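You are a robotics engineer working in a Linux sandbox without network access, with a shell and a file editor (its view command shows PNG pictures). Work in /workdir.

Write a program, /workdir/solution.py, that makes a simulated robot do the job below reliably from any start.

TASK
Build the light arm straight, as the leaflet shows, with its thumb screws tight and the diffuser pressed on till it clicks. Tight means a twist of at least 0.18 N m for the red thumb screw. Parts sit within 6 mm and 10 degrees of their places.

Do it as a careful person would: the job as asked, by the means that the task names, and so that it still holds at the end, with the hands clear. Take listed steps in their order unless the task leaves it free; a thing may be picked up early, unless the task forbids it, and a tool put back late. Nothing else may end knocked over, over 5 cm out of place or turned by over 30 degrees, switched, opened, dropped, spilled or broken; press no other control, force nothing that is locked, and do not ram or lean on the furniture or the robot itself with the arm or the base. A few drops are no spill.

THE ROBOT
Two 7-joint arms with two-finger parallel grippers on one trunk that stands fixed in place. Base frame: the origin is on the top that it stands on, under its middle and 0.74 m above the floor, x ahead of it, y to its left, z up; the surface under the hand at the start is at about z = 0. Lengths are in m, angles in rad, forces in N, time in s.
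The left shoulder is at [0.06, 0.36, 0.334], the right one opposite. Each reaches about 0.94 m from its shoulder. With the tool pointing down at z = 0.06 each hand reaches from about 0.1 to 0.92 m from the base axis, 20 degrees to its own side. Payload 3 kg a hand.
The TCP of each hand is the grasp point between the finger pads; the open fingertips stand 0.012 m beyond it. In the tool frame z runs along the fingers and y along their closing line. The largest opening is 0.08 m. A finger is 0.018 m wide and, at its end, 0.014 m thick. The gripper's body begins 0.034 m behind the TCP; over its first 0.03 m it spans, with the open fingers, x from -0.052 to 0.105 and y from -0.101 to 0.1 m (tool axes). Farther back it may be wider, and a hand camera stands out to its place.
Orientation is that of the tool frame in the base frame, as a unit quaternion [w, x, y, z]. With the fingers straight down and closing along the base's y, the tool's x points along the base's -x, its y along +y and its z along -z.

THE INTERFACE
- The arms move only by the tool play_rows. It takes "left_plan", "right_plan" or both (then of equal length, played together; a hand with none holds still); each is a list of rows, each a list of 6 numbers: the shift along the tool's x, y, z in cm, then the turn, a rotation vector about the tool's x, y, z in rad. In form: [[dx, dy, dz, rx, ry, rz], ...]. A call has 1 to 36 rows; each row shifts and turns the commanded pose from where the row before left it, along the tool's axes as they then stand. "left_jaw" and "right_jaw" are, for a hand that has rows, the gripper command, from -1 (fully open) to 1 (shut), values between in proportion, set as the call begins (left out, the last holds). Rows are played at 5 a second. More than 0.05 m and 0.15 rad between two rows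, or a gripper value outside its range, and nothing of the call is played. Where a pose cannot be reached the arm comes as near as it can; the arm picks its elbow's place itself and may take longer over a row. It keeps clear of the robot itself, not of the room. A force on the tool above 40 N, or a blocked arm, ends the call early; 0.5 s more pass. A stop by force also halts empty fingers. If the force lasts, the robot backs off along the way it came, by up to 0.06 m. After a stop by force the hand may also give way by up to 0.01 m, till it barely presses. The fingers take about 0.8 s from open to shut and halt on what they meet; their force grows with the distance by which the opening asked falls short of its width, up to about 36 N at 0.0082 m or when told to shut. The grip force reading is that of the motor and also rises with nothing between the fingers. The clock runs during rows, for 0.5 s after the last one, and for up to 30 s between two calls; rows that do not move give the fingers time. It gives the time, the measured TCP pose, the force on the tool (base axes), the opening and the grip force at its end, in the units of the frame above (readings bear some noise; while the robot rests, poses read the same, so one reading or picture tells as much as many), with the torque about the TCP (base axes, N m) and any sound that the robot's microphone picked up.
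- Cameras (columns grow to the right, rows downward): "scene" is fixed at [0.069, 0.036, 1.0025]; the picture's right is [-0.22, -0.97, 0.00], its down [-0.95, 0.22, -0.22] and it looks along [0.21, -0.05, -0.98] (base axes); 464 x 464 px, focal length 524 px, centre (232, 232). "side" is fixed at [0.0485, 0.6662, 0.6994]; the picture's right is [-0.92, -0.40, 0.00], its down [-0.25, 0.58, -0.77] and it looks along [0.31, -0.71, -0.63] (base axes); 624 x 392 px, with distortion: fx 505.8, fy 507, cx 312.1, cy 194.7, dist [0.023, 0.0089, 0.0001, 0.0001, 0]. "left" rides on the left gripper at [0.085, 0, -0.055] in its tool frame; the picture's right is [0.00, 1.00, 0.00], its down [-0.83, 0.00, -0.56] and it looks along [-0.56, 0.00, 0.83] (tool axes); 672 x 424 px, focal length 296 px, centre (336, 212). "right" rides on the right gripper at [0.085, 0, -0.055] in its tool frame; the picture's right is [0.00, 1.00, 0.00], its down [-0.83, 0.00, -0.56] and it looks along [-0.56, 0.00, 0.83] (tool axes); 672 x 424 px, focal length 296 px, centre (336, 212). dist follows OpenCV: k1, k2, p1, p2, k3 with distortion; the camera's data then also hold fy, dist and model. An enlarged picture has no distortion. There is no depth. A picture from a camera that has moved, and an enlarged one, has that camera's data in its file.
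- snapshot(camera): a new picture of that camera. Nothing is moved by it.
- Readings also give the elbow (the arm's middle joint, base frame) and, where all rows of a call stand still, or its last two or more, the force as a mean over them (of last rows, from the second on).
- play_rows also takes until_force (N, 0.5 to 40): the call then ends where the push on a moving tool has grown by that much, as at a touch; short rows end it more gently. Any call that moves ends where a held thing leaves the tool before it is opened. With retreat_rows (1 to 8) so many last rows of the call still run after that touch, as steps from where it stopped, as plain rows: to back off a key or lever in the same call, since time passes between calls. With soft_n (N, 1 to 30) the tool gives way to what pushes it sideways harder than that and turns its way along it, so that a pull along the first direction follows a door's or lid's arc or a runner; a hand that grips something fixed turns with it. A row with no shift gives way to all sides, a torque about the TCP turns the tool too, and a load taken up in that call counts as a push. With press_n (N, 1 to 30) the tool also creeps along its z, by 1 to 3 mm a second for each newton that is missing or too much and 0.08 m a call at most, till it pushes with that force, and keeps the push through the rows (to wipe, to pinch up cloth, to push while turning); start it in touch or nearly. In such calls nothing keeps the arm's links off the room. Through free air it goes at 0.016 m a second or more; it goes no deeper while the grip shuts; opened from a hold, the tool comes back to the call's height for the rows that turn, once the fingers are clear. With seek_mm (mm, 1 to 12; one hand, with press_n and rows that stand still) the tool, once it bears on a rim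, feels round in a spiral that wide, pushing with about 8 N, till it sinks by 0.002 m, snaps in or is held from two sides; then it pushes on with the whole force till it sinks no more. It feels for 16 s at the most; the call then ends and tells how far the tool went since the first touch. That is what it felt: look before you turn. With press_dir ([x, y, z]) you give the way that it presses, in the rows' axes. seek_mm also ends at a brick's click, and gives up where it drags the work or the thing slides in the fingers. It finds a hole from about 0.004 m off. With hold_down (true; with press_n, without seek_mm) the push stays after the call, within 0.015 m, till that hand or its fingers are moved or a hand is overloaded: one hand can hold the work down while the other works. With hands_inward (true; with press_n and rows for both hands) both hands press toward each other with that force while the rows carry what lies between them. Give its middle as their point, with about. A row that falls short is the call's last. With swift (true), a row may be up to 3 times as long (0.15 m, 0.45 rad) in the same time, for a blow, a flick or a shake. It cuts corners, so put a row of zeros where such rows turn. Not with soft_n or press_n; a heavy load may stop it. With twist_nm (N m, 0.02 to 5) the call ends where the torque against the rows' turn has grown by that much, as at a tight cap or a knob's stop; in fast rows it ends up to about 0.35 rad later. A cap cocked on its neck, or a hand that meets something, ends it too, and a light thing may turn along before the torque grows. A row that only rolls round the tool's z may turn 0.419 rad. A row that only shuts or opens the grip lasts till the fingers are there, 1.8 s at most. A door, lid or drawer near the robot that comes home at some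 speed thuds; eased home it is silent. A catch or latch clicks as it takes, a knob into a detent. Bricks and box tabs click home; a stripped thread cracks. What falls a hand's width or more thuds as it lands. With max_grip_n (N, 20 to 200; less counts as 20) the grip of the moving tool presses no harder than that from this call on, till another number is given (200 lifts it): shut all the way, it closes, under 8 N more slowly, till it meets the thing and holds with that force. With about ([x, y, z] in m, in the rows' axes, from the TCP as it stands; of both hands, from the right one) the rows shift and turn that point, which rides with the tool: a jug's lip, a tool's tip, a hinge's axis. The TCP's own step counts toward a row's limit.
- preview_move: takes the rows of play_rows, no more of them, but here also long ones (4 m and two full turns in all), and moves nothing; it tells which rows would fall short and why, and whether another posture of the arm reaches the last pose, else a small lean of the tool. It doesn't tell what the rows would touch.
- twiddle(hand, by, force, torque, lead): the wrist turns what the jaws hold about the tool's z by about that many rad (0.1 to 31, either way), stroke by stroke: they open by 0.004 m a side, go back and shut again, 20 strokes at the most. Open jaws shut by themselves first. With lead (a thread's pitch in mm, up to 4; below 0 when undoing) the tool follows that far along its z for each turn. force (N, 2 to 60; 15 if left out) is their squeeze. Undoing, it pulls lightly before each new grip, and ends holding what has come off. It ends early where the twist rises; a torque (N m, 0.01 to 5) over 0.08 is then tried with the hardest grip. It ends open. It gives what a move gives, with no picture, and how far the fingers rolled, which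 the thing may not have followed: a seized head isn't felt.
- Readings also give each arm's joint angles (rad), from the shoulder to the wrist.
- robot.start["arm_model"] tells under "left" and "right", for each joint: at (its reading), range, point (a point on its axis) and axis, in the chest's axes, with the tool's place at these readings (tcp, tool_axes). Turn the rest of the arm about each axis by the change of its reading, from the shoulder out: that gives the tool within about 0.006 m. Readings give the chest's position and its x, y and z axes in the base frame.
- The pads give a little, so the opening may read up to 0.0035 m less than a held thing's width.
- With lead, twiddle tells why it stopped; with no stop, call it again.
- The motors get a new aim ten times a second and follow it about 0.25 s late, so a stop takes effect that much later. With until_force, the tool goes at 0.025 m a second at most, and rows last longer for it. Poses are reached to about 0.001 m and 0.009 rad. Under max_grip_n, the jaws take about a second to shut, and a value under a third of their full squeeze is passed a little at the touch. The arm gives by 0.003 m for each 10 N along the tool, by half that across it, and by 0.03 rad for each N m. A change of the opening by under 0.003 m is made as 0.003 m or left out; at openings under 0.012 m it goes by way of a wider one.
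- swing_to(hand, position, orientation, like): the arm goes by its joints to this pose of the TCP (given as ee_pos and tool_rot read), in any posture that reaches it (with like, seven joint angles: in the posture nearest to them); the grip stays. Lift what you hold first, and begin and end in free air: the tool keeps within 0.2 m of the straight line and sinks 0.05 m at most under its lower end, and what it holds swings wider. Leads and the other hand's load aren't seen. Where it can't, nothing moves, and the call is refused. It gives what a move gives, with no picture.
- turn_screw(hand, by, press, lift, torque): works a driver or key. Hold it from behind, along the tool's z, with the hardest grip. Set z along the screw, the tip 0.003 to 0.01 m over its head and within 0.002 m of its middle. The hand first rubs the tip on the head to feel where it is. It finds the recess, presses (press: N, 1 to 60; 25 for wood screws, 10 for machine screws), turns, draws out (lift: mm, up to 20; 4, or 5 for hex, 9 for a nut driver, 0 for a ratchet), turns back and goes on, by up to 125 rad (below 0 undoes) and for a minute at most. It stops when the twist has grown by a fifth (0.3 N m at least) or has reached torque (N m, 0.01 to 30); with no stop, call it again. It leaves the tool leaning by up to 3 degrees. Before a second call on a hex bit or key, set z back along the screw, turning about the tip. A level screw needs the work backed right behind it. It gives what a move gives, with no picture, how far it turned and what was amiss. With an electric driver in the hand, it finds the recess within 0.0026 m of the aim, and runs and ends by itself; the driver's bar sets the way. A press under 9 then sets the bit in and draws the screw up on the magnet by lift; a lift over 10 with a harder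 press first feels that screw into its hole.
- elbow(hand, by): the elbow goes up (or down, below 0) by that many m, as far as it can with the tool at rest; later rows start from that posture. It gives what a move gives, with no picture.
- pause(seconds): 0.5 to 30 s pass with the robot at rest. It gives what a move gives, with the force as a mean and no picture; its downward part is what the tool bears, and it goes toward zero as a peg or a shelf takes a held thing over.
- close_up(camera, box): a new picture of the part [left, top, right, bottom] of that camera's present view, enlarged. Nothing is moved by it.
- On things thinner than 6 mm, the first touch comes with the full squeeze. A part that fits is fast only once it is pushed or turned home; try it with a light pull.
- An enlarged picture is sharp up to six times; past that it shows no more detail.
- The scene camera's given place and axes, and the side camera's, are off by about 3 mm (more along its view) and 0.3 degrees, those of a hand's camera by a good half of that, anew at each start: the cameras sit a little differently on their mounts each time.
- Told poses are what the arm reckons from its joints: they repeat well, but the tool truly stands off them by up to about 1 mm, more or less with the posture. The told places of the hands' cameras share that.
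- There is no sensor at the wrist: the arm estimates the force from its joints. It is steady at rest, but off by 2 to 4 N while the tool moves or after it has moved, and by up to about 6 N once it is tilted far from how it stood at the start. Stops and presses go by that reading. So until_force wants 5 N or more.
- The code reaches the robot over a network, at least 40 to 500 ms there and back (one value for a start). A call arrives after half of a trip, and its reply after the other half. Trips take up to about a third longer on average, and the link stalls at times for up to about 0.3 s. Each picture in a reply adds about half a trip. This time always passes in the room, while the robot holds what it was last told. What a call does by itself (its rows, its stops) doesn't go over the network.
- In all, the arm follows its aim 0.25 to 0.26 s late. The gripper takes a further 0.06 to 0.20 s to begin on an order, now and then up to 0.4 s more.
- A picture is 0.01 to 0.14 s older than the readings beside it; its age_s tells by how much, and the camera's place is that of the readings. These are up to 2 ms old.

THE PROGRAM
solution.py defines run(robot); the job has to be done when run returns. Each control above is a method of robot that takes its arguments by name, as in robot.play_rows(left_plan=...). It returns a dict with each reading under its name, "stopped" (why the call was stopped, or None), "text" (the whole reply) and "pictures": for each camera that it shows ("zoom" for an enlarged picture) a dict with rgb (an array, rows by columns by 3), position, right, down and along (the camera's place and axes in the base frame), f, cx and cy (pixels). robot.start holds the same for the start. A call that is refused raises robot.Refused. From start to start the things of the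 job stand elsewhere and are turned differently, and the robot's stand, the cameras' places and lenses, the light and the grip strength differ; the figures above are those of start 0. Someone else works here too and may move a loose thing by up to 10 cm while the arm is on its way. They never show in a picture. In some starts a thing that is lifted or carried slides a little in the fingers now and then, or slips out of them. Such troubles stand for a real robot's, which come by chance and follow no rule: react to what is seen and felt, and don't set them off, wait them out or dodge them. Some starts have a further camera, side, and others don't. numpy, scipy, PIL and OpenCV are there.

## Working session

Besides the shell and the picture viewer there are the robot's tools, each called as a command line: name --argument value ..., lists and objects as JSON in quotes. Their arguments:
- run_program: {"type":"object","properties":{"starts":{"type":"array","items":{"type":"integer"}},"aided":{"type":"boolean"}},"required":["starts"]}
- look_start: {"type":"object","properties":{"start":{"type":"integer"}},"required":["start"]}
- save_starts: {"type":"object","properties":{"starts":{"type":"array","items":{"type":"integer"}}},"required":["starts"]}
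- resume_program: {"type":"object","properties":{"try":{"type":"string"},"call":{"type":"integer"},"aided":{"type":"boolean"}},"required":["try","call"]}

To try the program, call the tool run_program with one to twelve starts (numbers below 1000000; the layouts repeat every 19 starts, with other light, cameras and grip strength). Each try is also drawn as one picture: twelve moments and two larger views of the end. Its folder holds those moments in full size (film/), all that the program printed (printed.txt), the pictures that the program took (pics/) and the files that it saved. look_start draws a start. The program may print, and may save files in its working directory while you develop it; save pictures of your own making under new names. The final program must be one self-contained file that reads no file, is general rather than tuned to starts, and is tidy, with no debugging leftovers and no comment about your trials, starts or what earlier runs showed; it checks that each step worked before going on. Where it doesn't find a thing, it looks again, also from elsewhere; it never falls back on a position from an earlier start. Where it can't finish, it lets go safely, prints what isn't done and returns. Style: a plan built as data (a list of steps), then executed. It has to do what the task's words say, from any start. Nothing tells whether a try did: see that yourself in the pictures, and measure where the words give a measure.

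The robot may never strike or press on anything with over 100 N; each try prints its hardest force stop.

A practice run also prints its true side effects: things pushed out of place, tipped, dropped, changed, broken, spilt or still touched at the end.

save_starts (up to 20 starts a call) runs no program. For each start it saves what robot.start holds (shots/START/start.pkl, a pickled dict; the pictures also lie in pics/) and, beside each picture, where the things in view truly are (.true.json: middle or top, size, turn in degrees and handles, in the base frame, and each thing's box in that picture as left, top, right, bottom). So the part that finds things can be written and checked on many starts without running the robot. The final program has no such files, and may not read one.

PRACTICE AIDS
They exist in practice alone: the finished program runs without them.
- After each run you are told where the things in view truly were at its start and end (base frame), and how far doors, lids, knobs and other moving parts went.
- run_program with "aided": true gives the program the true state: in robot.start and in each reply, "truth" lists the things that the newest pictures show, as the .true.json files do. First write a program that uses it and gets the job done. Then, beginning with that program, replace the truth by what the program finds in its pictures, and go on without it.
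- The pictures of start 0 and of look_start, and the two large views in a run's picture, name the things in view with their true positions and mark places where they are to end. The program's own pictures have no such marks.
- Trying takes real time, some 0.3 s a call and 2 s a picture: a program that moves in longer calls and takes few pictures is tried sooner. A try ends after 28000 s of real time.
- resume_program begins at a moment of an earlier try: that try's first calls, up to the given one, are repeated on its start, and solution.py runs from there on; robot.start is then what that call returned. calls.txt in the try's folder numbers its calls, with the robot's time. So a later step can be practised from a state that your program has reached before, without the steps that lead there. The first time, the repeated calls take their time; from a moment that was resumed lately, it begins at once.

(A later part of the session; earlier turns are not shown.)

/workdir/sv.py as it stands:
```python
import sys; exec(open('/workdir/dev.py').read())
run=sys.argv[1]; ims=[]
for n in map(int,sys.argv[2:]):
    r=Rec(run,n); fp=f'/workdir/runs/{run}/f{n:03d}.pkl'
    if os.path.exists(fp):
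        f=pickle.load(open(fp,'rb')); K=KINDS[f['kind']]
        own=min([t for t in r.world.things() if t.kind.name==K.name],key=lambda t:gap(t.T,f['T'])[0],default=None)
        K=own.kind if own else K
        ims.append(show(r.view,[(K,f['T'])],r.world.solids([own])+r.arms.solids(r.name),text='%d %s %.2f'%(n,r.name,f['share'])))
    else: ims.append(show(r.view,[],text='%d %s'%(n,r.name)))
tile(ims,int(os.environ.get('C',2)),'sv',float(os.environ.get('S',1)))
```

View /workdir/tmp/sv.png

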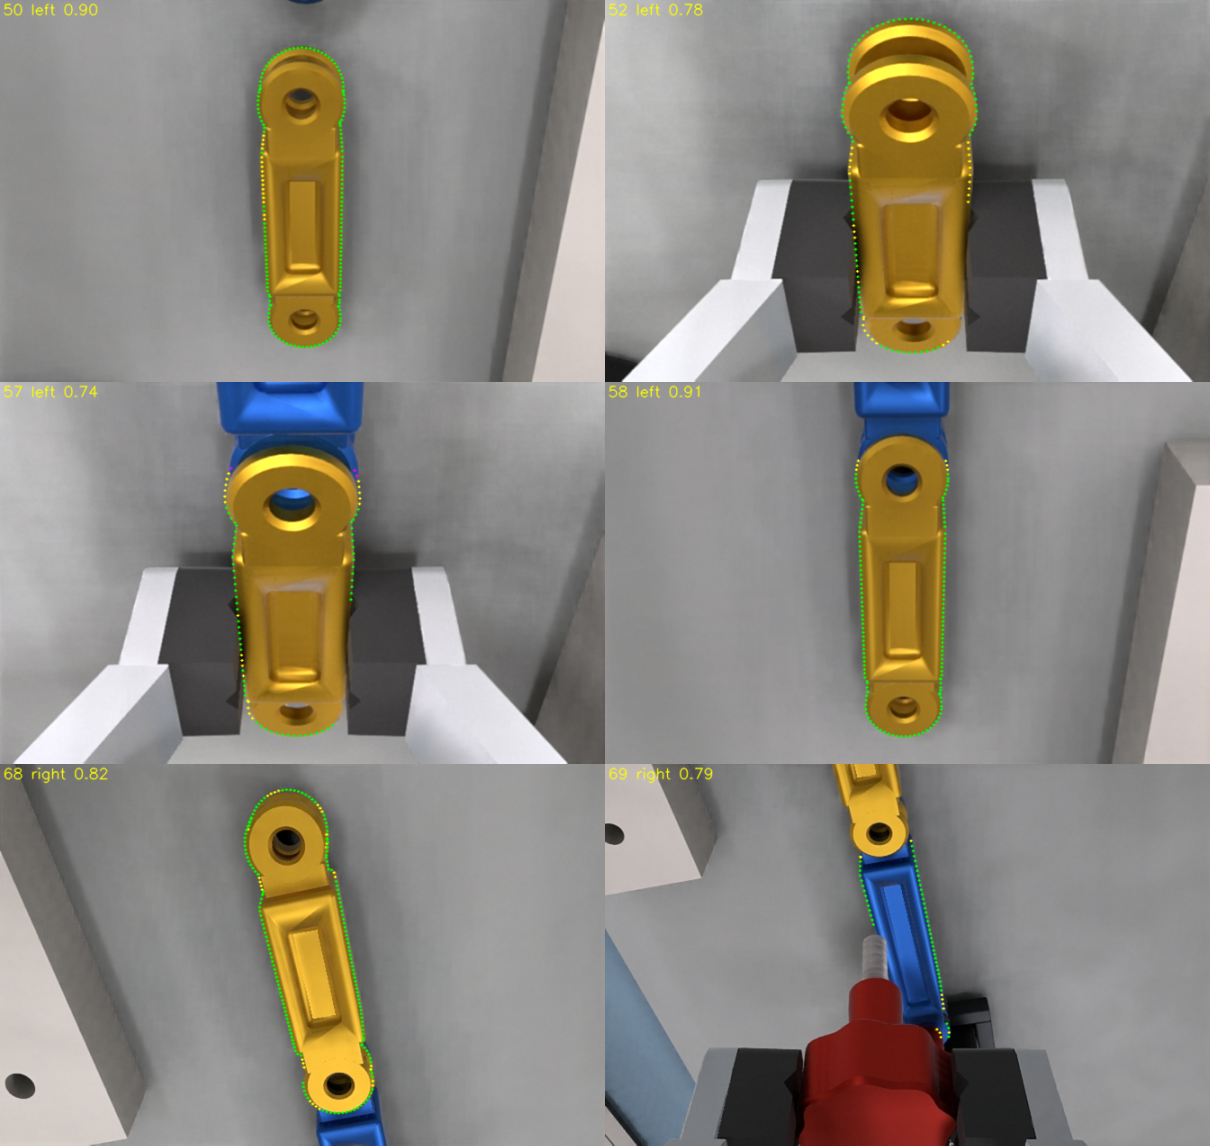

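```bash
cd /workdir; sed -n '1136,1262p' runs/015_start35/log.txt | grep -v "pause\|identify .* 0.[0-4]" | cut -c1-250
```

```text
  1277.9 swing_to left {} -> [462.7  44.9 227.7] F[3.0, 2.7, -0.8] w 0.0526 gf 0 q[ 0.51  0.03  0.19  2.33 -0.24  0.79 -0.98] (2.1s)
  1279.5 swing_to left {} -> [ 179.1 -237.1  119.9] F[5.0, 1.8, -0.9] w 0.0526 gf 0 q[ 1.03  0.51  0.35  1.99 -0.26  0.7  -1.59] (1.1s)
  view 169 left f 1207
INSPECTED [0.8s cpu]
PICKING red thumb screw goal: left tool [ 155.2 -230.4   19.6] z [-0.13 -0.08 -0.99] y [ 0.52 -0.85  0.  ] lean 9 open 39 cost 0.42 | grasp [ 5.8  3.8 -4.8] z [-0.82 -0.54 -0.17] w 25.4 [1.2s cpu]
  1284.8 swing_to left {} -> [ 288.2 -243.4  184.9] F[3.5, 2.4, -1.7] w 0.0526 gf 0 q[ 0.94  0.41  0.27  1.99 -0.1   0.58 -1.21] (2.4s)
  1286.5 swing_to left {} -> [ 155.9 -229.7  115.4] F[3.1, 1.1, 0.1] w 0.0526 gf 0 q[ 1.    0.48  0.39  2.08 -0.06  0.56 -1.2 ] (1.2s)
  1288.7 play_rows left {'left_plan': 1, 'left_jaw': 0.015000000000000124} -> [ 154.9 -230.8  115.4] F[5.0, 2.2, -0.1] w 0.0398 gf 0  (1.1s)
  view 170 left f 1364
REFIT True red thumb screw share 0.97 (1) [ 160.13 -227.87   12.78] yaw 122.91 up [0.828 0.56  0.015] moved [ 0.76 -0.18  0.08] 0.8deg [0.1s cpu]
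  1290.9 play_rows left {'left_plan': 1} -> [ 156.1 -229.7  115.2] F[3.1, 2.4, -2.2] w 0.0398 gf 0  (0.6s)
  1295.3 play_rows left {'left_plan': 4, 'until_force': 10} -> [ 156.  -230.    19.6] F[2.7, -0.1, -1.0] w 0.0398 gf 0  (2.5s)
  1296.6 play_rows left {'left_plan': 1, 'left_jaw': 1.0, 'max_grip_n': 200} -> [ 156.  -230.1   19.6] F[2.8, -0.2, -0.8] w 0.0242 gf 26  (0.9s)
  1298.8 play_rows left {'left_plan': 8} -> [ 156.7 -230.2  115.4] F[5.0, 1.2, -1.4] w 0.0242 gf 26  (2.1s)
  view 171 left f 849
HELD True red thumb screw share 0.93 (1) [ 160.92 -229.78  108.48] yaw 123.21 up [0.837 0.547 0.023] moved [ 0.52 -1.89  0.11] 1.1deg hold [5.34 2.09 5.87] axis [ 0.984  0.009 -0.177] [0.1s cpu]
ASIDE left tool [216.8  28.8  28.8] z [ 0.08  0.12 -0.99] y [ 0.84 -0.55  0.  ] lean 8 open 39 cost 0.48 | grasp [ 6.7  2.  -4.2] z [-0.82 -0.54 -0.18] w 24.7 [0.6s cpu]
  1302.1 swing_to left {} -> [ 231.8 -170.   179.9] F[3.3, 0.3, -0.5] w 0.0242 gf 26 q[ 0.85  0.22  0.4   2.27 -0.18  0.55 -0.94] (2.3s)
  1303.8 swing_to left {} -> [216.8  29.4 115.5] F[1.1, -0.6, -1.8] w 0.0242 gf 26 q[ 0.78 -0.03  0.36  2.78 -0.23  0.48 -0.78] (1.9s)
  view 172 left f 851
HELD True red thumb screw share 0.92 (1) [221.53  32.43 109.77] yaw 171.88 up [0.795 0.523 0.306] moved [-0.28 -0.41  0.02] 0.3deg hold [4.86 1.98 5.85] axis [ 0.985  0.005 -0.174] [0.1s cpu]
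  1306.2 play_rows left {'left_plan': 1} -> [216.9  30.  115. ] F[1.9, 0.8, 1.5] w 0.0242 gf 26  (0.9s)
  1311.2 play_rows left {'left_plan': 22, 'until_force': 8} -> [216.5  29.1  28.4] F[1.8, 2.1, 3.8] w 0.0242 gf 26  (5.2s)
  1312.3 play_rows left {'left_plan': 1, 'left_jaw': 0.032500000000000084} -> [216.5  29.   28.3] F[1.7, 1.3, 1.4] w 0.0392 gf 0  (0.8s)
  1314.5 play_rows left {'left_plan': 8} -> [216.7  29.3 114.8] F[2.3, 0.5, -2.3] w 0.0392 gf 0  (1.4s)
INSPECT red thumb screw [221.25  32.7   23.27] yaw 171.49 up [0.796 0.523 0.306]
  1317.5 swing_to left {} -> [419.9 390.1 330. ] F[3.9, 0.0, -1.3] w 0.0392 gf 0 q[-0.07 -0.58 -0.01  2.64 -0.01  1.09 -0.07] (1.8s)
  1321.6 swing_to right {} -> [244.2  35.  120.3] F[1.5, -0.1, -2.7] w 0.0385 gf 0 q[ 0.75  0.1   0.37  2.61 -0.09  0.44 -2.47] (2.6s)
  view 173 right f 1294
INSPECTED [0.8s cpu]
MEETING right 7 spread 90 [-0.68  0.57 -0.47] [0.1s cpu]
MEETING right 7 spread 90 [-0.68  0.57 -0.47] [0.1s cpu]
MEETING right 7 spread 90 [-0.68  0.57 -0.47] [0.1s cpu]
PICKING red thumb screw goal: right tool [205.5  13.6  23.9] z [ 0.08  0.12 -0.99] y [-0.83  0.55 -0.  ] lean 8 open 17 cost 2.95 | grasp [  7.7  -1.5 -22.6] z [-0.97  0.19 -0.17] w 10.0 [4.5s cpu]
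  1333.3 swing_to right {} -> [205.1  13.4 115. ] F[0.7, -0.2, -2.2] w 0.0385 gf 0 q[-0.31  0.24  1.34  2.74 -0.9   0.3   0.88] (6.3s)
  1334.7 play_rows right {'right_plan': 1, 'right_jaw': 0.575} -> [205.2  13.4 115. ] F[0.6, -0.3, -2.0] w 0.0165 gf 0  (0.7s)
  view 174 right f 1164
REFIT True red thumb screw share 0.91 (1) [220.12  35.08  23.43] yaw -89.65 up [ 0.941 -0.18   0.287] moved [1.33 1.28 0.47] 1.8deg [0.1s cpu]
  1336.9 play_rows right {'right_plan': 1} -> [206.7  14.4 115. ] F[-0.1, 0.2, -1.0] w 0.0165 gf 0  (0.6s)
  1341.0 play_rows right {'right_plan': 4, 'until_force': 10} -> [207.5  15.4  38.9] F[-1.6, 0.1, -0.2] w 0.0127 gf 0  (2.8s)
         >> stopped in row 4 (right hand): the force on the tool changed by as much as was asked; the commanded pose now lies on the row's line, as far along as the tool got
         stopped: stopped in row 4 (right hand): the force on the tool changed by as much as was asked; the commanded pose now lies on the row's line, as far along as the tool got
  1343.1 play_rows right {'right_plan': 7} -> [207.2  15.  115.1] F[0.2, -0.7, -0.3] w 0.0167 gf 0  (1.5s)
===== Trying to stand the third thumb screw in its joint: the right hand met something
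SURVEY
  1346.1 swing_to right {} -> [ 419.8 -379.7  330.2] F[-0.3, -0.1, -1.9] w 0.0167 gf 0 q[-0.04 -0.59 -0.02  2.64 -0.01  1.08 -0.04] (1.8s)
  view 175 scene f 1023
  view 176 scene f 971
SURVEYED thumb [208.  17.  17.]; diffuser [135. -65.  13.] [0.6s cpu]
INSPECT red thumb screw [219.38  34.3   24.56] yaw -95.04 up [ 0.925 -0.167  0.342]
  1353.7 swing_to right {} -> [242.2  36.7 119.6] F[0.1, 0.8, -0.3] w 0.0167 gf 0 q[ 0.77  0.1   0.36  2.61 -0.09  0.43 -2.46] (2.7s)
  view 177 right f 1309
INSPECTED [0.7s cpu]
MEETING right 7 spread 90 [-0.68  0.57 -0.47] [0.1s cpu]
MEETING right 7 spread 90 [-0.68  0.57 -0.47] [0.1s cpu]
MEETING right 7 spread 90 [-0.68  0.57 -0.47] [0.1s cpu]
PICKING red thumb screw goal: right tool [205.2  13.4  24.2] z [ 0.08  0.13 -0.99] y [-0.83  0.56  0.  ] lean 9 open 17 cost 3.22 | grasp [  7.7  -1.7 -22.6] z [-0.96  0.21 -0.17] w 10.0 [4.2s cpu]
  1365.2 swing_to right {} -> [205.2  13.6 115.1] F[-0.4, -0.8, -1.5] w 0.0167 gf 0 q[-0.3   0.22  1.33  2.75 -0.89  0.28  0.88] (6.3s)
  1366.1 play_rows right {'right_plan': 1, 'right_jaw': 0.575} -> [205.2  13.7 115.1] F[-0.4, -0.7, -1.6] w 0.0167 gf 0  (0.5s)
  view 178 right f 1158
REFIT True red thumb screw share 0.91 (1) [219.86  34.63  23.79] yaw -88.29 up [ 0.937 -0.194  0.292] moved [1.29 1.14 0.46] 1.9deg [0.1s cpu]
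  1368.4 play_rows right {'right_plan': 1} -> [206.6  14.6 115.1] F[0.3, -1.0, -2.6] w 0.0167 gf 0  (0.7s)
  1372.4 play_rows right {'right_plan': 4, 'until_force': 10} -> [206.2  14.9  41.6] F[-0.3, -0.6, 2.5] w 0.0123 gf 0  (3.1s)
         >> stopped in row 4 (right hand): the force on the tool changed by as much as was asked; the commanded pose now lies on the row's line, as far along as the tool got
         stopped: stopped in row 4 (right hand): the force on the tool changed by as much as was asked; the commanded pose now lies on the row's line, as far along as the tool got
  1374.4 play_rows right {'right_plan': 7} -> [206.5  15.  113.1] F[0.1, 1.0, 0.6] w 0.0169 gf 0  (1.9s)
===== Trying to stand the third thumb screw in its joint: the right hand met something
SURVEY
  1377.4 swing_to right {} -> [ 420.  -380.3  330.5] F[0.1, 1.6, -1.8] w 0.0169 gf 0 q[-0.04 -0.59 -0.01  2.64 -0.01  1.08 -0.05] (2.0s)
  view 179 scene f 1023
  view 180 scene f 971
SURVEYED thumb [202.  20.  17.]; diffuser [134. -65.  13.] [0.7s cpu]
INSPECT red thumb screw [209.52  39.71  24.94] yaw -175.66 up [0.772 0.537 0.34 ]
  1383.3 swing_to right {} -> [201.6  19.9 120.3] F[-1.1, -1.6, -0.4] w 0.0169 gf 0 q[ 0.86  0.03  0.35  2.71 -0.03  0.4   0.71] (1.7s)
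  view 181 right f 1006
INSPECTED [0.6s cpu]
PICKING red thumb screw goal: right tool [209.2  36.5  28.5] z [-0.09 -0.21 -0.97] y [-0.92  0.39 -0.  ] lean 13 open 39 cost 0.49 | grasp [ 5.9 -1.5 -2.5] z [-0.84  0.21 -0.5 ] w 25.4 [3.1s cpu]
  1389.8 swing_to right {} -> [209.1  36.4 114.7] F[0.5, 0.6, -1.7] w 0.0169 gf 0 q[ 0.93  0.16  0.27  2.49 -0.05  0.73  0.08] (3.2s)
  1391.2 play_rows right {'right_plan': 1, 'right_jaw': 0.015000000000000124} -> [209.1  36.3 114.5] F[0.7, 0.3, -1.3] w 0.0389 gf 0  (0.8s)
  view 182 right f 1270
REFIT True red thumb screw share 0.84 (1) [210.02  40.91  24.06] yaw -78.26 up [ 0.926 -0.201  0.319] moved [-0.56  0.73 -0.13] 2.5deg [0.1s cpu]
  1393.4 play_rows right {'right_plan': 1} -> [208.1  37.1 114.7] F[0.2, 0.9, -1.6] w 0.0389 gf 0  (0.6s)
  1397.5 play_rows right {'right_plan': 4, 'until_force': 10} -> [208.4  36.8  29.5] F[-0.9, 1.4, -1.5] w 0.0389 gf 0  (2.6s)
  1398.5 play_rows right {'right_plan': 1, 'right_jaw': 1.0, 'max_grip_n': 200} -> [208.1  36.7  29.2] F[-1.1, 1.1, -1.6] w 0.0242 gf 26  (1.0s)
  1400.7 play_rows right {'right_plan': 8} -> [207.7  37.2 114.4] F[1.6, 1.5, -2.0] w 0.0242 gf 26  (2.4s)
  view 183 right f 576
HELD True red thumb screw share 0.95 (1) [208.79  42.08 107.68] yaw -83.45 up [ 0.95  -0.142  0.277] moved [-0.29  0.48 -0.62] 4.6deg hold [-6.11  0.87  5.42] axis [-0.887  0.019 -0.461] [0.1s cpu]
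ASIDE right tool [211.5  31.2  30. ] z [-0.01 -0.16 -0.99] y [-1.    0.06 -0.  ] lean 9 open 39 cost 0.49 | grasp [ 7.7 -0.3 -2.9] z [-0.88  0.13 -0.46] w 24.7 [0.6s cpu]
  1403.9 swing_to right {} -> [211.4  30.5 115.1] F[-1.2, -0.7, -1.6] w 0.0242 gf 26 q[ 0.82  0.12  0.38  2.56 -0.16  0.64 -0.17] (2.0s)
  view 184 right f 582
HELD True red thumb screw share 0.95 (1) [210.65  36.2  108.28] yaw -64.93 up [ 0.94  -0.149  0.305] moved [-0.22  0.3  -0.2 ] 0.8deg hold [-6.46  1.09  5.63] axis [-0.889  0.018 -0.458] [0.1s cpu]
  1406.3 play_rows right {'right_plan': 1} -> [211.4  30.4 114.8] F[-1.2, -0.9, -1.5] w 0.0242 gf 26  (1.1s)
  1411.4 play_rows right {'right_plan': 22, 'until_force': 8} -> [211.8  30.6  30.4] F[-0.5, 0.1, -1.3] w 0.0242 gf 26  (5.4s)
  1412.4 play_rows right {'right_plan': 1, 'right_jaw': 0.032500000000000084} -> [211.5  30.1  30.3] F[-0.8, 0.3, -0.9] w 0.0392 gf 0  (1.1s)
  1414.6 play_rows right {'right_plan': 8} -> [211.6  30.  115.8] F[1.2, -0.5, -2.7] w 0.0392 gf 0  (1.4s)
INSPECT red thumb screw [211.09  36.15  23.82] yaw -65.81 up [ 0.938 -0.15   0.312]
  1416.8 swing_to right {} -> [266.9  23.2 112.2] F[0.2, -0.1, -0.6] w 0.0392 gf 0 q[ 0.74  0.16  0.32  2.53 -0.1   0.59 -1.01] (1.3s)
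  1420.3 swing_to right {} -> [209.8  14.5 120. ] F[-0.8, 0.1, -2.1] w 0.0392 gf 0 q[ 0.72  0.02  0.46  2.72 -0.03  0.4  -2.98] (2.0s)
```

```bash
cd /workdir; sed -n '1124,1137p;1262,1300p' runs/015_start35/log.txt | grep -v "pause\|identify .* 0.[0-4]" | cut -c1-250; C=2 S=0.9 python3 sv.py 015_start35 173 174 178 181
```

```text
SURVEY
  1271.6 swing_to left {} -> [420.  390.6 329.7] F[4.3, 0.1, 0.6] w 0.0526 gf 0 q[-0.07 -0.58 -0.02  2.64 -0.01  1.08 -0.08] (1.5s)
  view 167 scene f 1023
  view 168 scene f 971
     identify red thumb screw 0.94 [ 158.59 -226.2    12.93] yaw -57.15 up [ 0.996 -0.088 -0.003]
SURVEYED thumb [ 139. -238.   13.]; diffuser [134. -65.  13.] [0.6s cpu]
INSPECT red thumb screw [ 158.59 -226.2    12.93] yaw -57.15 up [ 0.996 -0.088 -0.003]
  1277.9 swing_to left {} -> [462.7  44.9 227.7] F[3.0, 2.7, -0.8] w 0.0526 gf 0 q[ 0.51  0.03  0.19  2.33 -0.24  0.79 -0.98] (2.1s)
  1279.5 swing_to left {} -> [ 179.1 -237.1  119.9] F[5.0, 1.8, -0.9] w 0.0526 gf 0 q[ 1.03  0.51  0.35  1.99 -0.26  0.7  -1.59] (1.1s)
  view 185 right f 1065
INSPECTED [0.8s cpu]
MEETING left 6 spread 100 [ 0.42 -0.35 -0.84] [0.1s cpu]
MEETING right 6 spread 100 [ 0.42  0.35 -0.84] [0.1s cpu]
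MEETING left 5 spread 100 [ 0.42 -0.35 -0.84] [0.1s cpu]
MEETING right 5 spread 100 [-0.71  0.59 -0.39] [0.1s cpu]
MEETING left 6 spread 100 [ 0.42 -0.35 -0.84] [0.1s cpu]
MEETING right 6 spread 100 [-0.    0.92 -0.39] [0.1s cpu]
MEETING left 5 spread 100 [ 0.42 -0.35 -0.84] [0.1s cpu]
MEETING right 6 spread 100 [-0.71  0.59 -0.39] [0.1s cpu]
MEETING left 5 spread 100 [ 0.42 -0.35 -0.84] [0.1s cpu]
MEETING left 7 spread 90 [ 0.36 -0.3  -0.88] [0.1s cpu]
MEETING left 5 spread 100 [ 0.42 -0.35 -0.84] [0.1s cpu]
MEETING left 5 spread 100 [ 0.42 -0.35 -0.84] [0.1s cpu]
PICKING red thumb screw goal: left tool [206.3   7.6  24. ] z [-0.02  0.32 -0.95] y [ 1.    0.07 -0.  ] lean 19 open 24 cost 1.34 | grasp [  7.8   1.9 -24. ] z [-0.97 -0.24 -0.  ] w 10.0 [6.3s cpu]
  1433.2 swing_to right {} -> [ 419.9 -379.9  330.5] F[0.6, 0.0, -2.6] w 0.0392 gf 0 q[-0.04 -0.59 -0.01  2.64 -0.01  1.08 -0.05] (6.5s)
  1436.1 swing_to left {} -> [207.    8.1 115.2] F[2.6, 0.1, -1.0] w 0.0392 gf 0 q[ 0.65  0.11  0.54  2.56 -0.21  0.82 -0.13] (1.9s)
  1437.2 play_rows left {'left_plan': 1, 'left_jaw': 0.4} -> [207.1   8.1 115.2] F[2.7, 0.1, -1.0] w 0.0242 gf 0  (0.6s)
  view 186 left f 1412
REFIT True red thumb screw share 0.97 (1) [207.    33.04  23.97] yaw -122.08 up [0.919 0.22  0.327] moved [ 2.48  0.25 -0.36] 0.3deg [0.1s cpu]
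  1439.5 play_rows left {'left_plan': 1} -> [209.2   7.8 115. ] F[3.1, 0.5, -2.1] w 0.0242 gf 0  (0.5s)
  1444.5 play_rows left {'left_plan': 4, 'until_force': 10} -> [209.2   7.7  23.6] F[2.1, 0.5, -0.5] w 0.0242 gf 0  (3.0s)
  1445.5 play_rows left {'left_plan': 1, 'left_jaw': 1.0, 'max_grip_n': 200} -> [209.2   7.7  23.6] F[2.1, 0.5, -0.4] w 0.0088 gf 27  (0.9s)
  1447.8 play_rows left {'left_plan': 8} -> [208.6   7.3 115. ] F[4.5, 0.3, -3.7] w 0.0088 gf 26  (2.5s)
  view 187 left f 691
HELD True red thumb screw share 0.96 (1) [207.98  33.49 115.1 ] yaw -112.42 up [0.938 0.152 0.312] moved [1.65 0.97 0.26] 4.6deg hold [24.88  1.37  8.39] axis [ 1.    -0.015  0.016] [0.1s cpu]
MEETING left 6 spread 101 [-0.01 -0.92 -0.38] [0.1s cpu]
  1453.5 swing_to left {} -> [296.2   9.1 139.9] F[4.7, 1.5, -2.9] w 0.0088 gf 26 q[0.28 0.07 0.44 2.79 2.17 0.98 0.23] (5.0s)
  view 188 left f 679
HELD True red thumb screw share 0.95 (1) [296.05  -9.58 160.25] yaw 79.71 up [0.39  0.079 0.918] moved [ 1.26 -1.32  0.58] 0.3deg hold [25.92  0.01  9.36] axis [ 1.    -0.019  0.015] [0.1s cpu]
  1455.8 play_rows right {'right_plan': 1, 'right_jaw': 0.015000000000000124} -> [ 419.9 -379.9  330.1] F[0.7, -0.7, -2.9] w 0.0392 gf 0  (0.9s)
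  1459.0 swing_to right {} -> [296.1 -44.1 210.4] F[-0.7, -1.0, 0.2] w 0.0392 gf 0 q[ 0.42 -0.38  0.53  2.84  1.38  0.53 -1.82] (3.2s)
  view 189 right f 1193
```

View /workdir/tmp/sv.png

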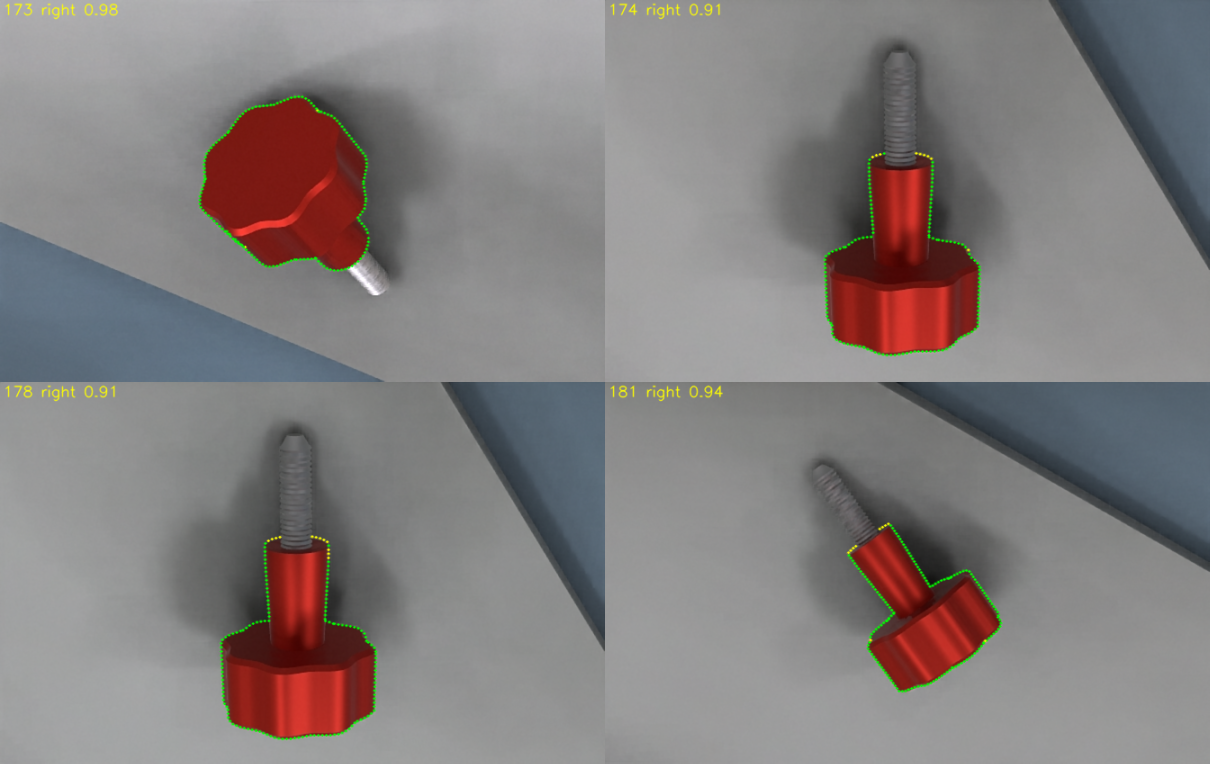

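```bash
cd /workdir; for r in 22 29 31; do grep -n -B14 "===== Trying" runs/015_start$r/log.txt | grep -v "pause\|identify .* 0.[0-4]" | cut -c1-260; echo; done
```

```text
591-   REFUSED swing_to {'hand': 'left', 'position': array([0.515, 0.2  , 0.39 ]), 'orientation': [0.37157667511133174, 0.12388737788414997, 0.9049679086092483, 0.16617995216511874], 'like': array([ 0.063, -0.496,  0.312,  2.612, -0.856,  0.456,  0.799])} it f
592-   REFUSED swing_to {'hand': 'left', 'position': array([0.604, 0.253, 0.39 ]), 'orientation': [0.24973428442342666, 0.0043705417884105525, 0.9323585972992955, 0.261383112671965], 'like': array([ 0.252, -0.146,  0.097,  2.216, -0.857,  0.928,  0.826])} it f
593-   REFUSED swing_to {'hand': 'left', 'position': array([0.364, 0.011, 0.115]), 'orientation': [9.53696877340779e-05, 0.7250631228542839, 0.6886817222143827, 0.0009717351738861528], 'like': array([ 0.867,  0.165, -0.012,  2.528, -0.   ,  0.449, -0.767])} it
594-   REFUSED swing_to {'hand': 'left', 'position': array([ 0.376, -0.021,  0.209]), 'orientation': [0.17975517344560218, 0.7227350879918325, 0.6653221250986894, 0.05185113363412239], 'like': array([ 0.758, -0.048,  0.089,  2.612, -0.456,  0.241, -0.381])} it
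595-   REFUSED swing_to {'hand': 'left', 'position': array([0.615, 0.466, 0.444]), 'orientation': [0.35313521540599657, -0.1290897244966428, 0.9180779311080172, 0.1255558643869893], 'like': array([ 0.01 , -0.291, -0.194,  2.349, -0.676,  0.408,  0.617])} it fo
596-   REFUSED swing_to {'hand': 'left', 'position': array([0.42, 0.39, 0.33]), 'orientation': [-0.0, 0.0, 1.0, -0.0], 'like': array([-0.071, -0.582, -0.012,  2.639, -0.007,  1.085, -0.077])} it found no way there; nothing moved
597-   REFUSED swing_to {'hand': 'left', 'position': array([0.474, 0.207, 0.299]), 'orientation': [0.35876128975373794, 0.2130662229963073, 0.8941474985140038, 0.16246037207107392], 'like': array([-0.114, -0.494,  0.437,  2.795, -1.143,  0.2  ,  0.951])} it fo
598-   REFUSED swing_to {'hand': 'left', 'position': array([0.531, 0.177, 0.463]), 'orientation': [0.38321037014998516, 0.22833586911556428, 0.8760000766103039, 0.1834023142261103], 'like': array([ 0.481, -0.477, -0.033,  2.455, -0.95 ,  0.617,  0.585])} it fo
599-   REFUSED swing_to {'hand': 'left', 'position': array([0.364, 0.011, 0.115]), 'orientation': [9.53696877340779e-05, 0.7250631228542839, 0.6886817222143827, 0.0009717351738861528], 'like': array([ 0.241,  0.201,  0.578,  2.522, -0.251,  0.463, -0.587])} it
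600-   REFUSED swing_to {'hand': 'left', 'position': array([0.34 , 0.001, 0.157]), 'orientation': [0.19813595818452862, 0.5714633824625376, 0.7949845122341245, 0.046597960112489345], 'like': array([ 0.123,  0.025,  0.69 ,  2.653, -1.105,  0.2  ,  0.626])} it f
601-   REFUSED swing_to {'hand': 'left', 'position': array([0.314, 0.069, 0.165]), 'orientation': [0.20145361514684573, 0.6412181935172772, 0.7314138663782452, 0.11527976976179465], 'like': array([ 0.432, -0.203,  0.349,  2.859, -1.177,  0.2  ,  0.482])} it fo
602-   REFUSED swing_to {'hand': 'left', 'position': array([0.42, 0.39, 0.33]), 'orientation': [-0.0, 0.0, 1.0, -0.0], 'like': array([-0.071, -0.582, -0.012,  2.639, -0.007,  1.085, -0.077])} it found no way there; nothing moved
603-   REFUSED swing_to {'hand': 'left', 'position': array([0.564, 0.329, 0.41 ]), 'orientation': [0.34833976367125613, -0.025374157363218876, 0.9190066437486151, 0.1828724963723805], 'like': array([-0.083, -0.431,  0.181,  2.522, -0.832,  0.494,  0.799])} it 
604-   REFUSED swing_to {'hand': 'left', 'position': array([0.346, 0.225, 0.314]), 'orientation': [0.17360749550884516, 0.16031753698832996, 0.9540693415062111, 0.1841478113772909], 'like': array([ 0.445, -0.857,  0.226,  2.92 , -0.394,  0.938,  0.49 ])} it fo
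605:===== Trying to stand the third thumb screw in its joint: the left arm finds no way there

68-         >> head pan, tilt: [0.112, 1.131]
69-  view 9 right f 1509
70-REFIT True red thumb screw share 0.96 (1) [363.34   1.36   8.81] yaw -4.72 up [ 0.007 -0.004 -1.   ] moved [-2.11  1.1   0.54] 1.1deg [0.1s cpu]
71-    41.2 play_rows right {'right_plan': 1} -> [363.2   1.2 115.2] F[0.2, -1.2, 0.8] w 0.0247 gf 0  (0.7s)
72-         >> head pan, tilt: [0.112, 1.131]
73-    45.0 play_rows right {'right_plan': 4, 'until_force': 10} -> [363.    1.1  37.2] F[-1.5, -0.2, 1.5] w 0.0247 gf 0  (2.5s)
74-         >> head pan, tilt: [0.112, 1.131]
75-    46.3 play_rows right {'right_plan': 1, 'right_jaw': 1.0, 'max_grip_n': 200} -> [362.9   1.   36.8] F[-1.2, -0.1, 2.0] w 0.0000 gf 26  (0.9s)
76-         >> head pan, tilt: [0.112, 1.131]
77-    47.8 play_rows right {'right_plan': 1, 'right_jaw': 0.38250000000000006} -> [362.9   1.   36.8] F[-1.3, -0.2, 1.8] w 0.0250 gf 0  (0.8s)
78-         >> head pan, tilt: [0.112, 1.131]
79-    49.9 play_rows right {'right_plan': 7} -> [362.8   1.  115.1] F[-1.2, 0.1, -1.5] w 0.0250 gf 0  (1.2s)
80-         >> head pan, tilt: [0.112, 1.131]
81:===== Trying to slide the long blue arm into the grip: the right hand did not get hold of the red thumb screw
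--
106-INSPECTED [1.0s cpu]
107-PICKING long blue arm goal: right tool [134.2 186.5  14.9] z [-0. -0. -1.] y [ 0.92  0.39 -0.  ] lean 0 open 29 cost 0.97 | grasp [ 0.   0.  14.8] z [ 0.  0. -1.] w 15.4 [0.4s cpu]
108-    64.7 swing_to right {} -> [231.2 197.8 103.5] F[-1.8, -0.2, -0.4] w 0.0250 gf 0 q[ 0.55  0.57  0.69  2.13 -0.54  0.55 -2.04] (1.7s)
109-         >> head pan, tilt: [0.112, 1.131]
110-    67.0 swing_to right {} -> [134.5 186.7 114.8] F[-0.8, -0.4, 0.9] w 0.0250 gf 0 q[ 0.47  0.62  0.96  2.17 -0.78  0.75 -3.15] (1.4s)
111-         >> head pan, tilt: [0.112, 1.131]
112-    68.2 swing_to right {} -> [177.2 206.1 113.5] F[-1.6, -1.8, -0.5] w 0.0250 gf 0 q[ 0.4   0.69  0.96  2.12 -0.85  0.69 -3.1 ] (0.6s)
113-         >> head pan, tilt: [0.112, 1.131]
114-    69.4 swing_to right {} -> [134.5 186.8 114.7] F[-2.0, -0.8, -0.4] w 0.0250 gf 0 q[ 0.31  0.82  1.15  2.14 -1.01  0.9  -3.02] (0.7s)
115-         >> head pan, tilt: [0.112, 1.131]
116-    70.8 swing_to right {} -> [194.3 201.  162.2] F[-2.3, -0.8, -0.3] w 0.0250 gf 0 q[ 0.2   0.76  1.24  2.11 -1.12  0.96 -2.89] (0.7s)
117-         >> head pan, tilt: [0.112, 1.131]
118-    72.1 swing_to right {} -> [133.8 186.7 114.8] F[-0.3, 0.1, 0.3] w 0.0250 gf 0 q[ 0.22  1.04  1.3   2.12 -1.22  1.09 -2.93] (0.8s)
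119-         >> head pan, tilt: [0.112, 1.131]
120:===== Trying to slide the long blue arm into the grip: the right arm finds no way there
--
544-         >> head pan, tilt: [0.112, 1.131]
545-  view 54 left f 760
546-REFIT True short gold arm share 0.76 (6) [365.37 -12.75   9.26] yaw -89.74 up [0.002 0.003 1.   ] moved [0.16 0.04 0.38] 0.2deg [0.2s cpu]
547-     misfit 0.39 mm 0.38 deg [0.0s cpu]
548-   512.1 play_rows left {'left_plan': 1, 'left_jaw': 0.2649999999999999} -> [364.3 -11.7  28.7] F[-1.8, 0.0, 0.4] w 0.0291 gf 0  (1.9s)
549-         >> head pan, tilt: [0.112, 1.131]
550-   514.4 play_rows left {'left_plan': 8} -> [364.4 -11.5 114.4] F[-1.0, -0.1, 0.2] w 0.0291 gf 0  (1.3s)
551-         >> head pan, tilt: [0.112, 1.131]
553-         >> head pan, tilt: [0.112, 1.131]
554-  view 55 left f 990
555-REFIT True short gold arm share 0.88 (1) [365.4  -10.54   9.03] yaw -90.11 up [-0.     0.002  1.   ] moved [ 0.04  2.19 -0.23] 0.4deg [0.1s cpu]
556-     misfit 1.88 mm 0.01 deg [0.0s cpu]
557:===== Trying to slide the short gold arm into the blue one: the short gold arm does not sit right in its joint
--
873-   865.8 swing_to left {} -> [ 246.8 -252.9  120.3] F[0.3, -0.3, 0.3] w 0.0380 gf 0 q[ 0.96  0.58  0.34  1.85 -0.27  0.75 -2.22] (1.0s)
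874-         >> head pan, tilt: [0.112, 1.131]
876-         >> head pan, tilt: [0.112, 1.131]
877-  view 90 left f 1230
879-INSPECTED [1.1s cpu]
880-PICKING video lamp goal: left tool [ 219.2 -222.1   27.7] z [ 0.24 -0.14 -0.96] y [-0.79  0.54 -0.28] lean 16 open 60 cost 1.05 | grasp [ 2.3  0.  20.1] z [-0.17  0.   -0.98] w 46.0 [0.8s cpu]
881-   871.3 swing_to left {} -> [ 198.2 -207.4  115.7] F[0.7, -0.7, -0.1] w 0.0380 gf 0 q[ 0.93  0.44  0.4   2.17 -0.84  0.49 -3.3 ] (2.6s)
882-         >> head pan, tilt: [0.112, 1.131]
883-   872.8 swing_to left {} -> [ 198.4 -207.3  114.9] F[-0.4, 0.0, 0.1] w 0.0380 gf 0 q[ 0.74  0.49  0.6   2.16 -0.98  0.56 -3.21] (0.8s)
884-         >> head pan, tilt: [0.112, 1.131]
885-   874.2 swing_to left {} -> [ 197.9 -207.3  115. ] F[0.2, -1.2, -0.7] w 0.0380 gf 0 q[ 0.52  0.59  0.84  2.13 -1.14  0.69 -3.14] (0.7s)
886-         >> head pan, tilt: [0.112, 1.131]
887:===== Trying to slide the lamp into the gold arm: the left arm finds no way there
--
909-         >> head pan, tilt: [0.112, 1.131]
910-  view 93 left f 1230
912-INSPECTED [1.1s cpu]
913-PICKING video lamp goal: left tool [ 219.2 -222.1   27.5] z [ 0.24 -0.14 -0.96] y [-0.79  0.54 -0.28] lean 16 open 60 cost 1.37 | grasp [ 2.3  0.  20.1] z [-0.17  0.   -0.98] w 46.0 [0.6s cpu]
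914-   893.2 swing_to left {} -> [ 266.7 -254.2  140. ] F[-1.3, 0.9, 0.4] w 0.0380 gf 0 q[ 0.73  0.6   0.57  1.87 -0.57  0.75 -2.44] (1.8s)
915-         >> head pan, tilt: [0.112, 1.131]
916-   895.0 swing_to left {} -> [ 198.3 -207.2  114.8] F[1.6, -0.3, 1.2] w 0.0380 gf 0 q[ 0.36  0.73  1.03  2.12 -1.3   0.82 -3.08] (1.2s)
917-         >> head pan, tilt: [0.112, 1.131]
918-   896.3 swing_to left {} -> [ 198.4 -207.3  114.8] F[0.4, 0.0, 0.0] w 0.0380 gf 0 q[ 0.26  0.88  1.17  2.11 -1.42  0.96 -3.05] (0.7s)
919-         >> head pan, tilt: [0.112, 1.131]
920-   897.4 swing_to left {} -> [ 198.2 -207.3  114.9] F[0.2, 0.0, 0.2] w 0.0380 gf 0 q[ 0.26  0.88  1.17  2.11 -1.41  0.96 -3.05] (0.5s)
921-         >> head pan, tilt: [0.112, 1.131]
922:===== Trying to slide the lamp into the gold arm: the left arm finds no way there

394-   562.0 play_rows right {'right_plan': 4, 'until_force': 10} -> [444.3 -66.2  28.7] F[-0.6, -1.1, 0.6] w 0.0243 gf 0  (2.2s)
395-   563.4 play_rows right {'right_plan': 1, 'right_jaw': 1.0, 'max_grip_n': 200} -> [444.3 -66.4  28.7] F[-0.6, -1.1, 0.5] w 0.0086 gf 29  (1.0s)
396-   565.7 play_rows right {'right_plan': 8} -> [443.6 -67.  115.2] F[0.0, -0.1, -0.4] w 0.0088 gf 30  (2.2s)
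398-  view 60 right f 601
399-HELD True red thumb screw share 0.86 (1) [443.71 -66.91  87.43] yaw -22.18 up [-0.    0.01 -1.  ] moved [0.07 0.22 0.53] 0.6deg hold [ 0.09  0.11 27.47] axis [ 0.01  -0.003  1.   ] [0.1s cpu]
400-MEETING right 3 spread 179 [-0.    0.96 -0.29] [0.2s cpu]
401-   REFUSED swing_to {'hand': 'right', 'position': array([ 0.295, -0.014,  0.224]), 'orientation': [-0.4205660246892987, 0.568436525419336, -0.5677258813288834, -0.42153464758614495], 'like': array([ 0.594, -0.234,  0.123,  2.885,  2.097,  1.01 , -2.687])} 
402-   570.3 swing_to right {} -> [374.1 -72.4 162.1] F[0.9, -0.8, -0.2] w 0.0088 gf 30 q[ 0.31 -0.04  0.37  2.62  0.55  0.63 -0.43] (2.0s)
403-   574.2 swing_to right {} -> [294.1 -13.3 224.2] F[0.7, -0.7, -1.9] w 0.0088 gf 30 q[ 0.57 -0.24  0.15  2.89  2.1   1.01 -2.68] (4.1s)
405-  view 61 right f 600
406-HELD True red thumb screw share 0.92 (1) [293.8   12.65 215.15] yaw 26.56 up [ 0.764 -0.539 -0.356] moved [-0.17  0.13  0.38] 4.7deg hold [ 0.96  0.23 27.44] axis [ 0.066 -0.006  0.998] [0.1s cpu]
407-   577.2 play_rows left {'left_plan': 1, 'left_jaw': 0.015000000000000124} -> [420.2 389.9 329.7] F[0.8, -1.9, 0.1] w 0.0392 gf 0  (1.3s)
408:===== Trying to stand the second thumb screw in its joint: the left hand can't come to the right one
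```

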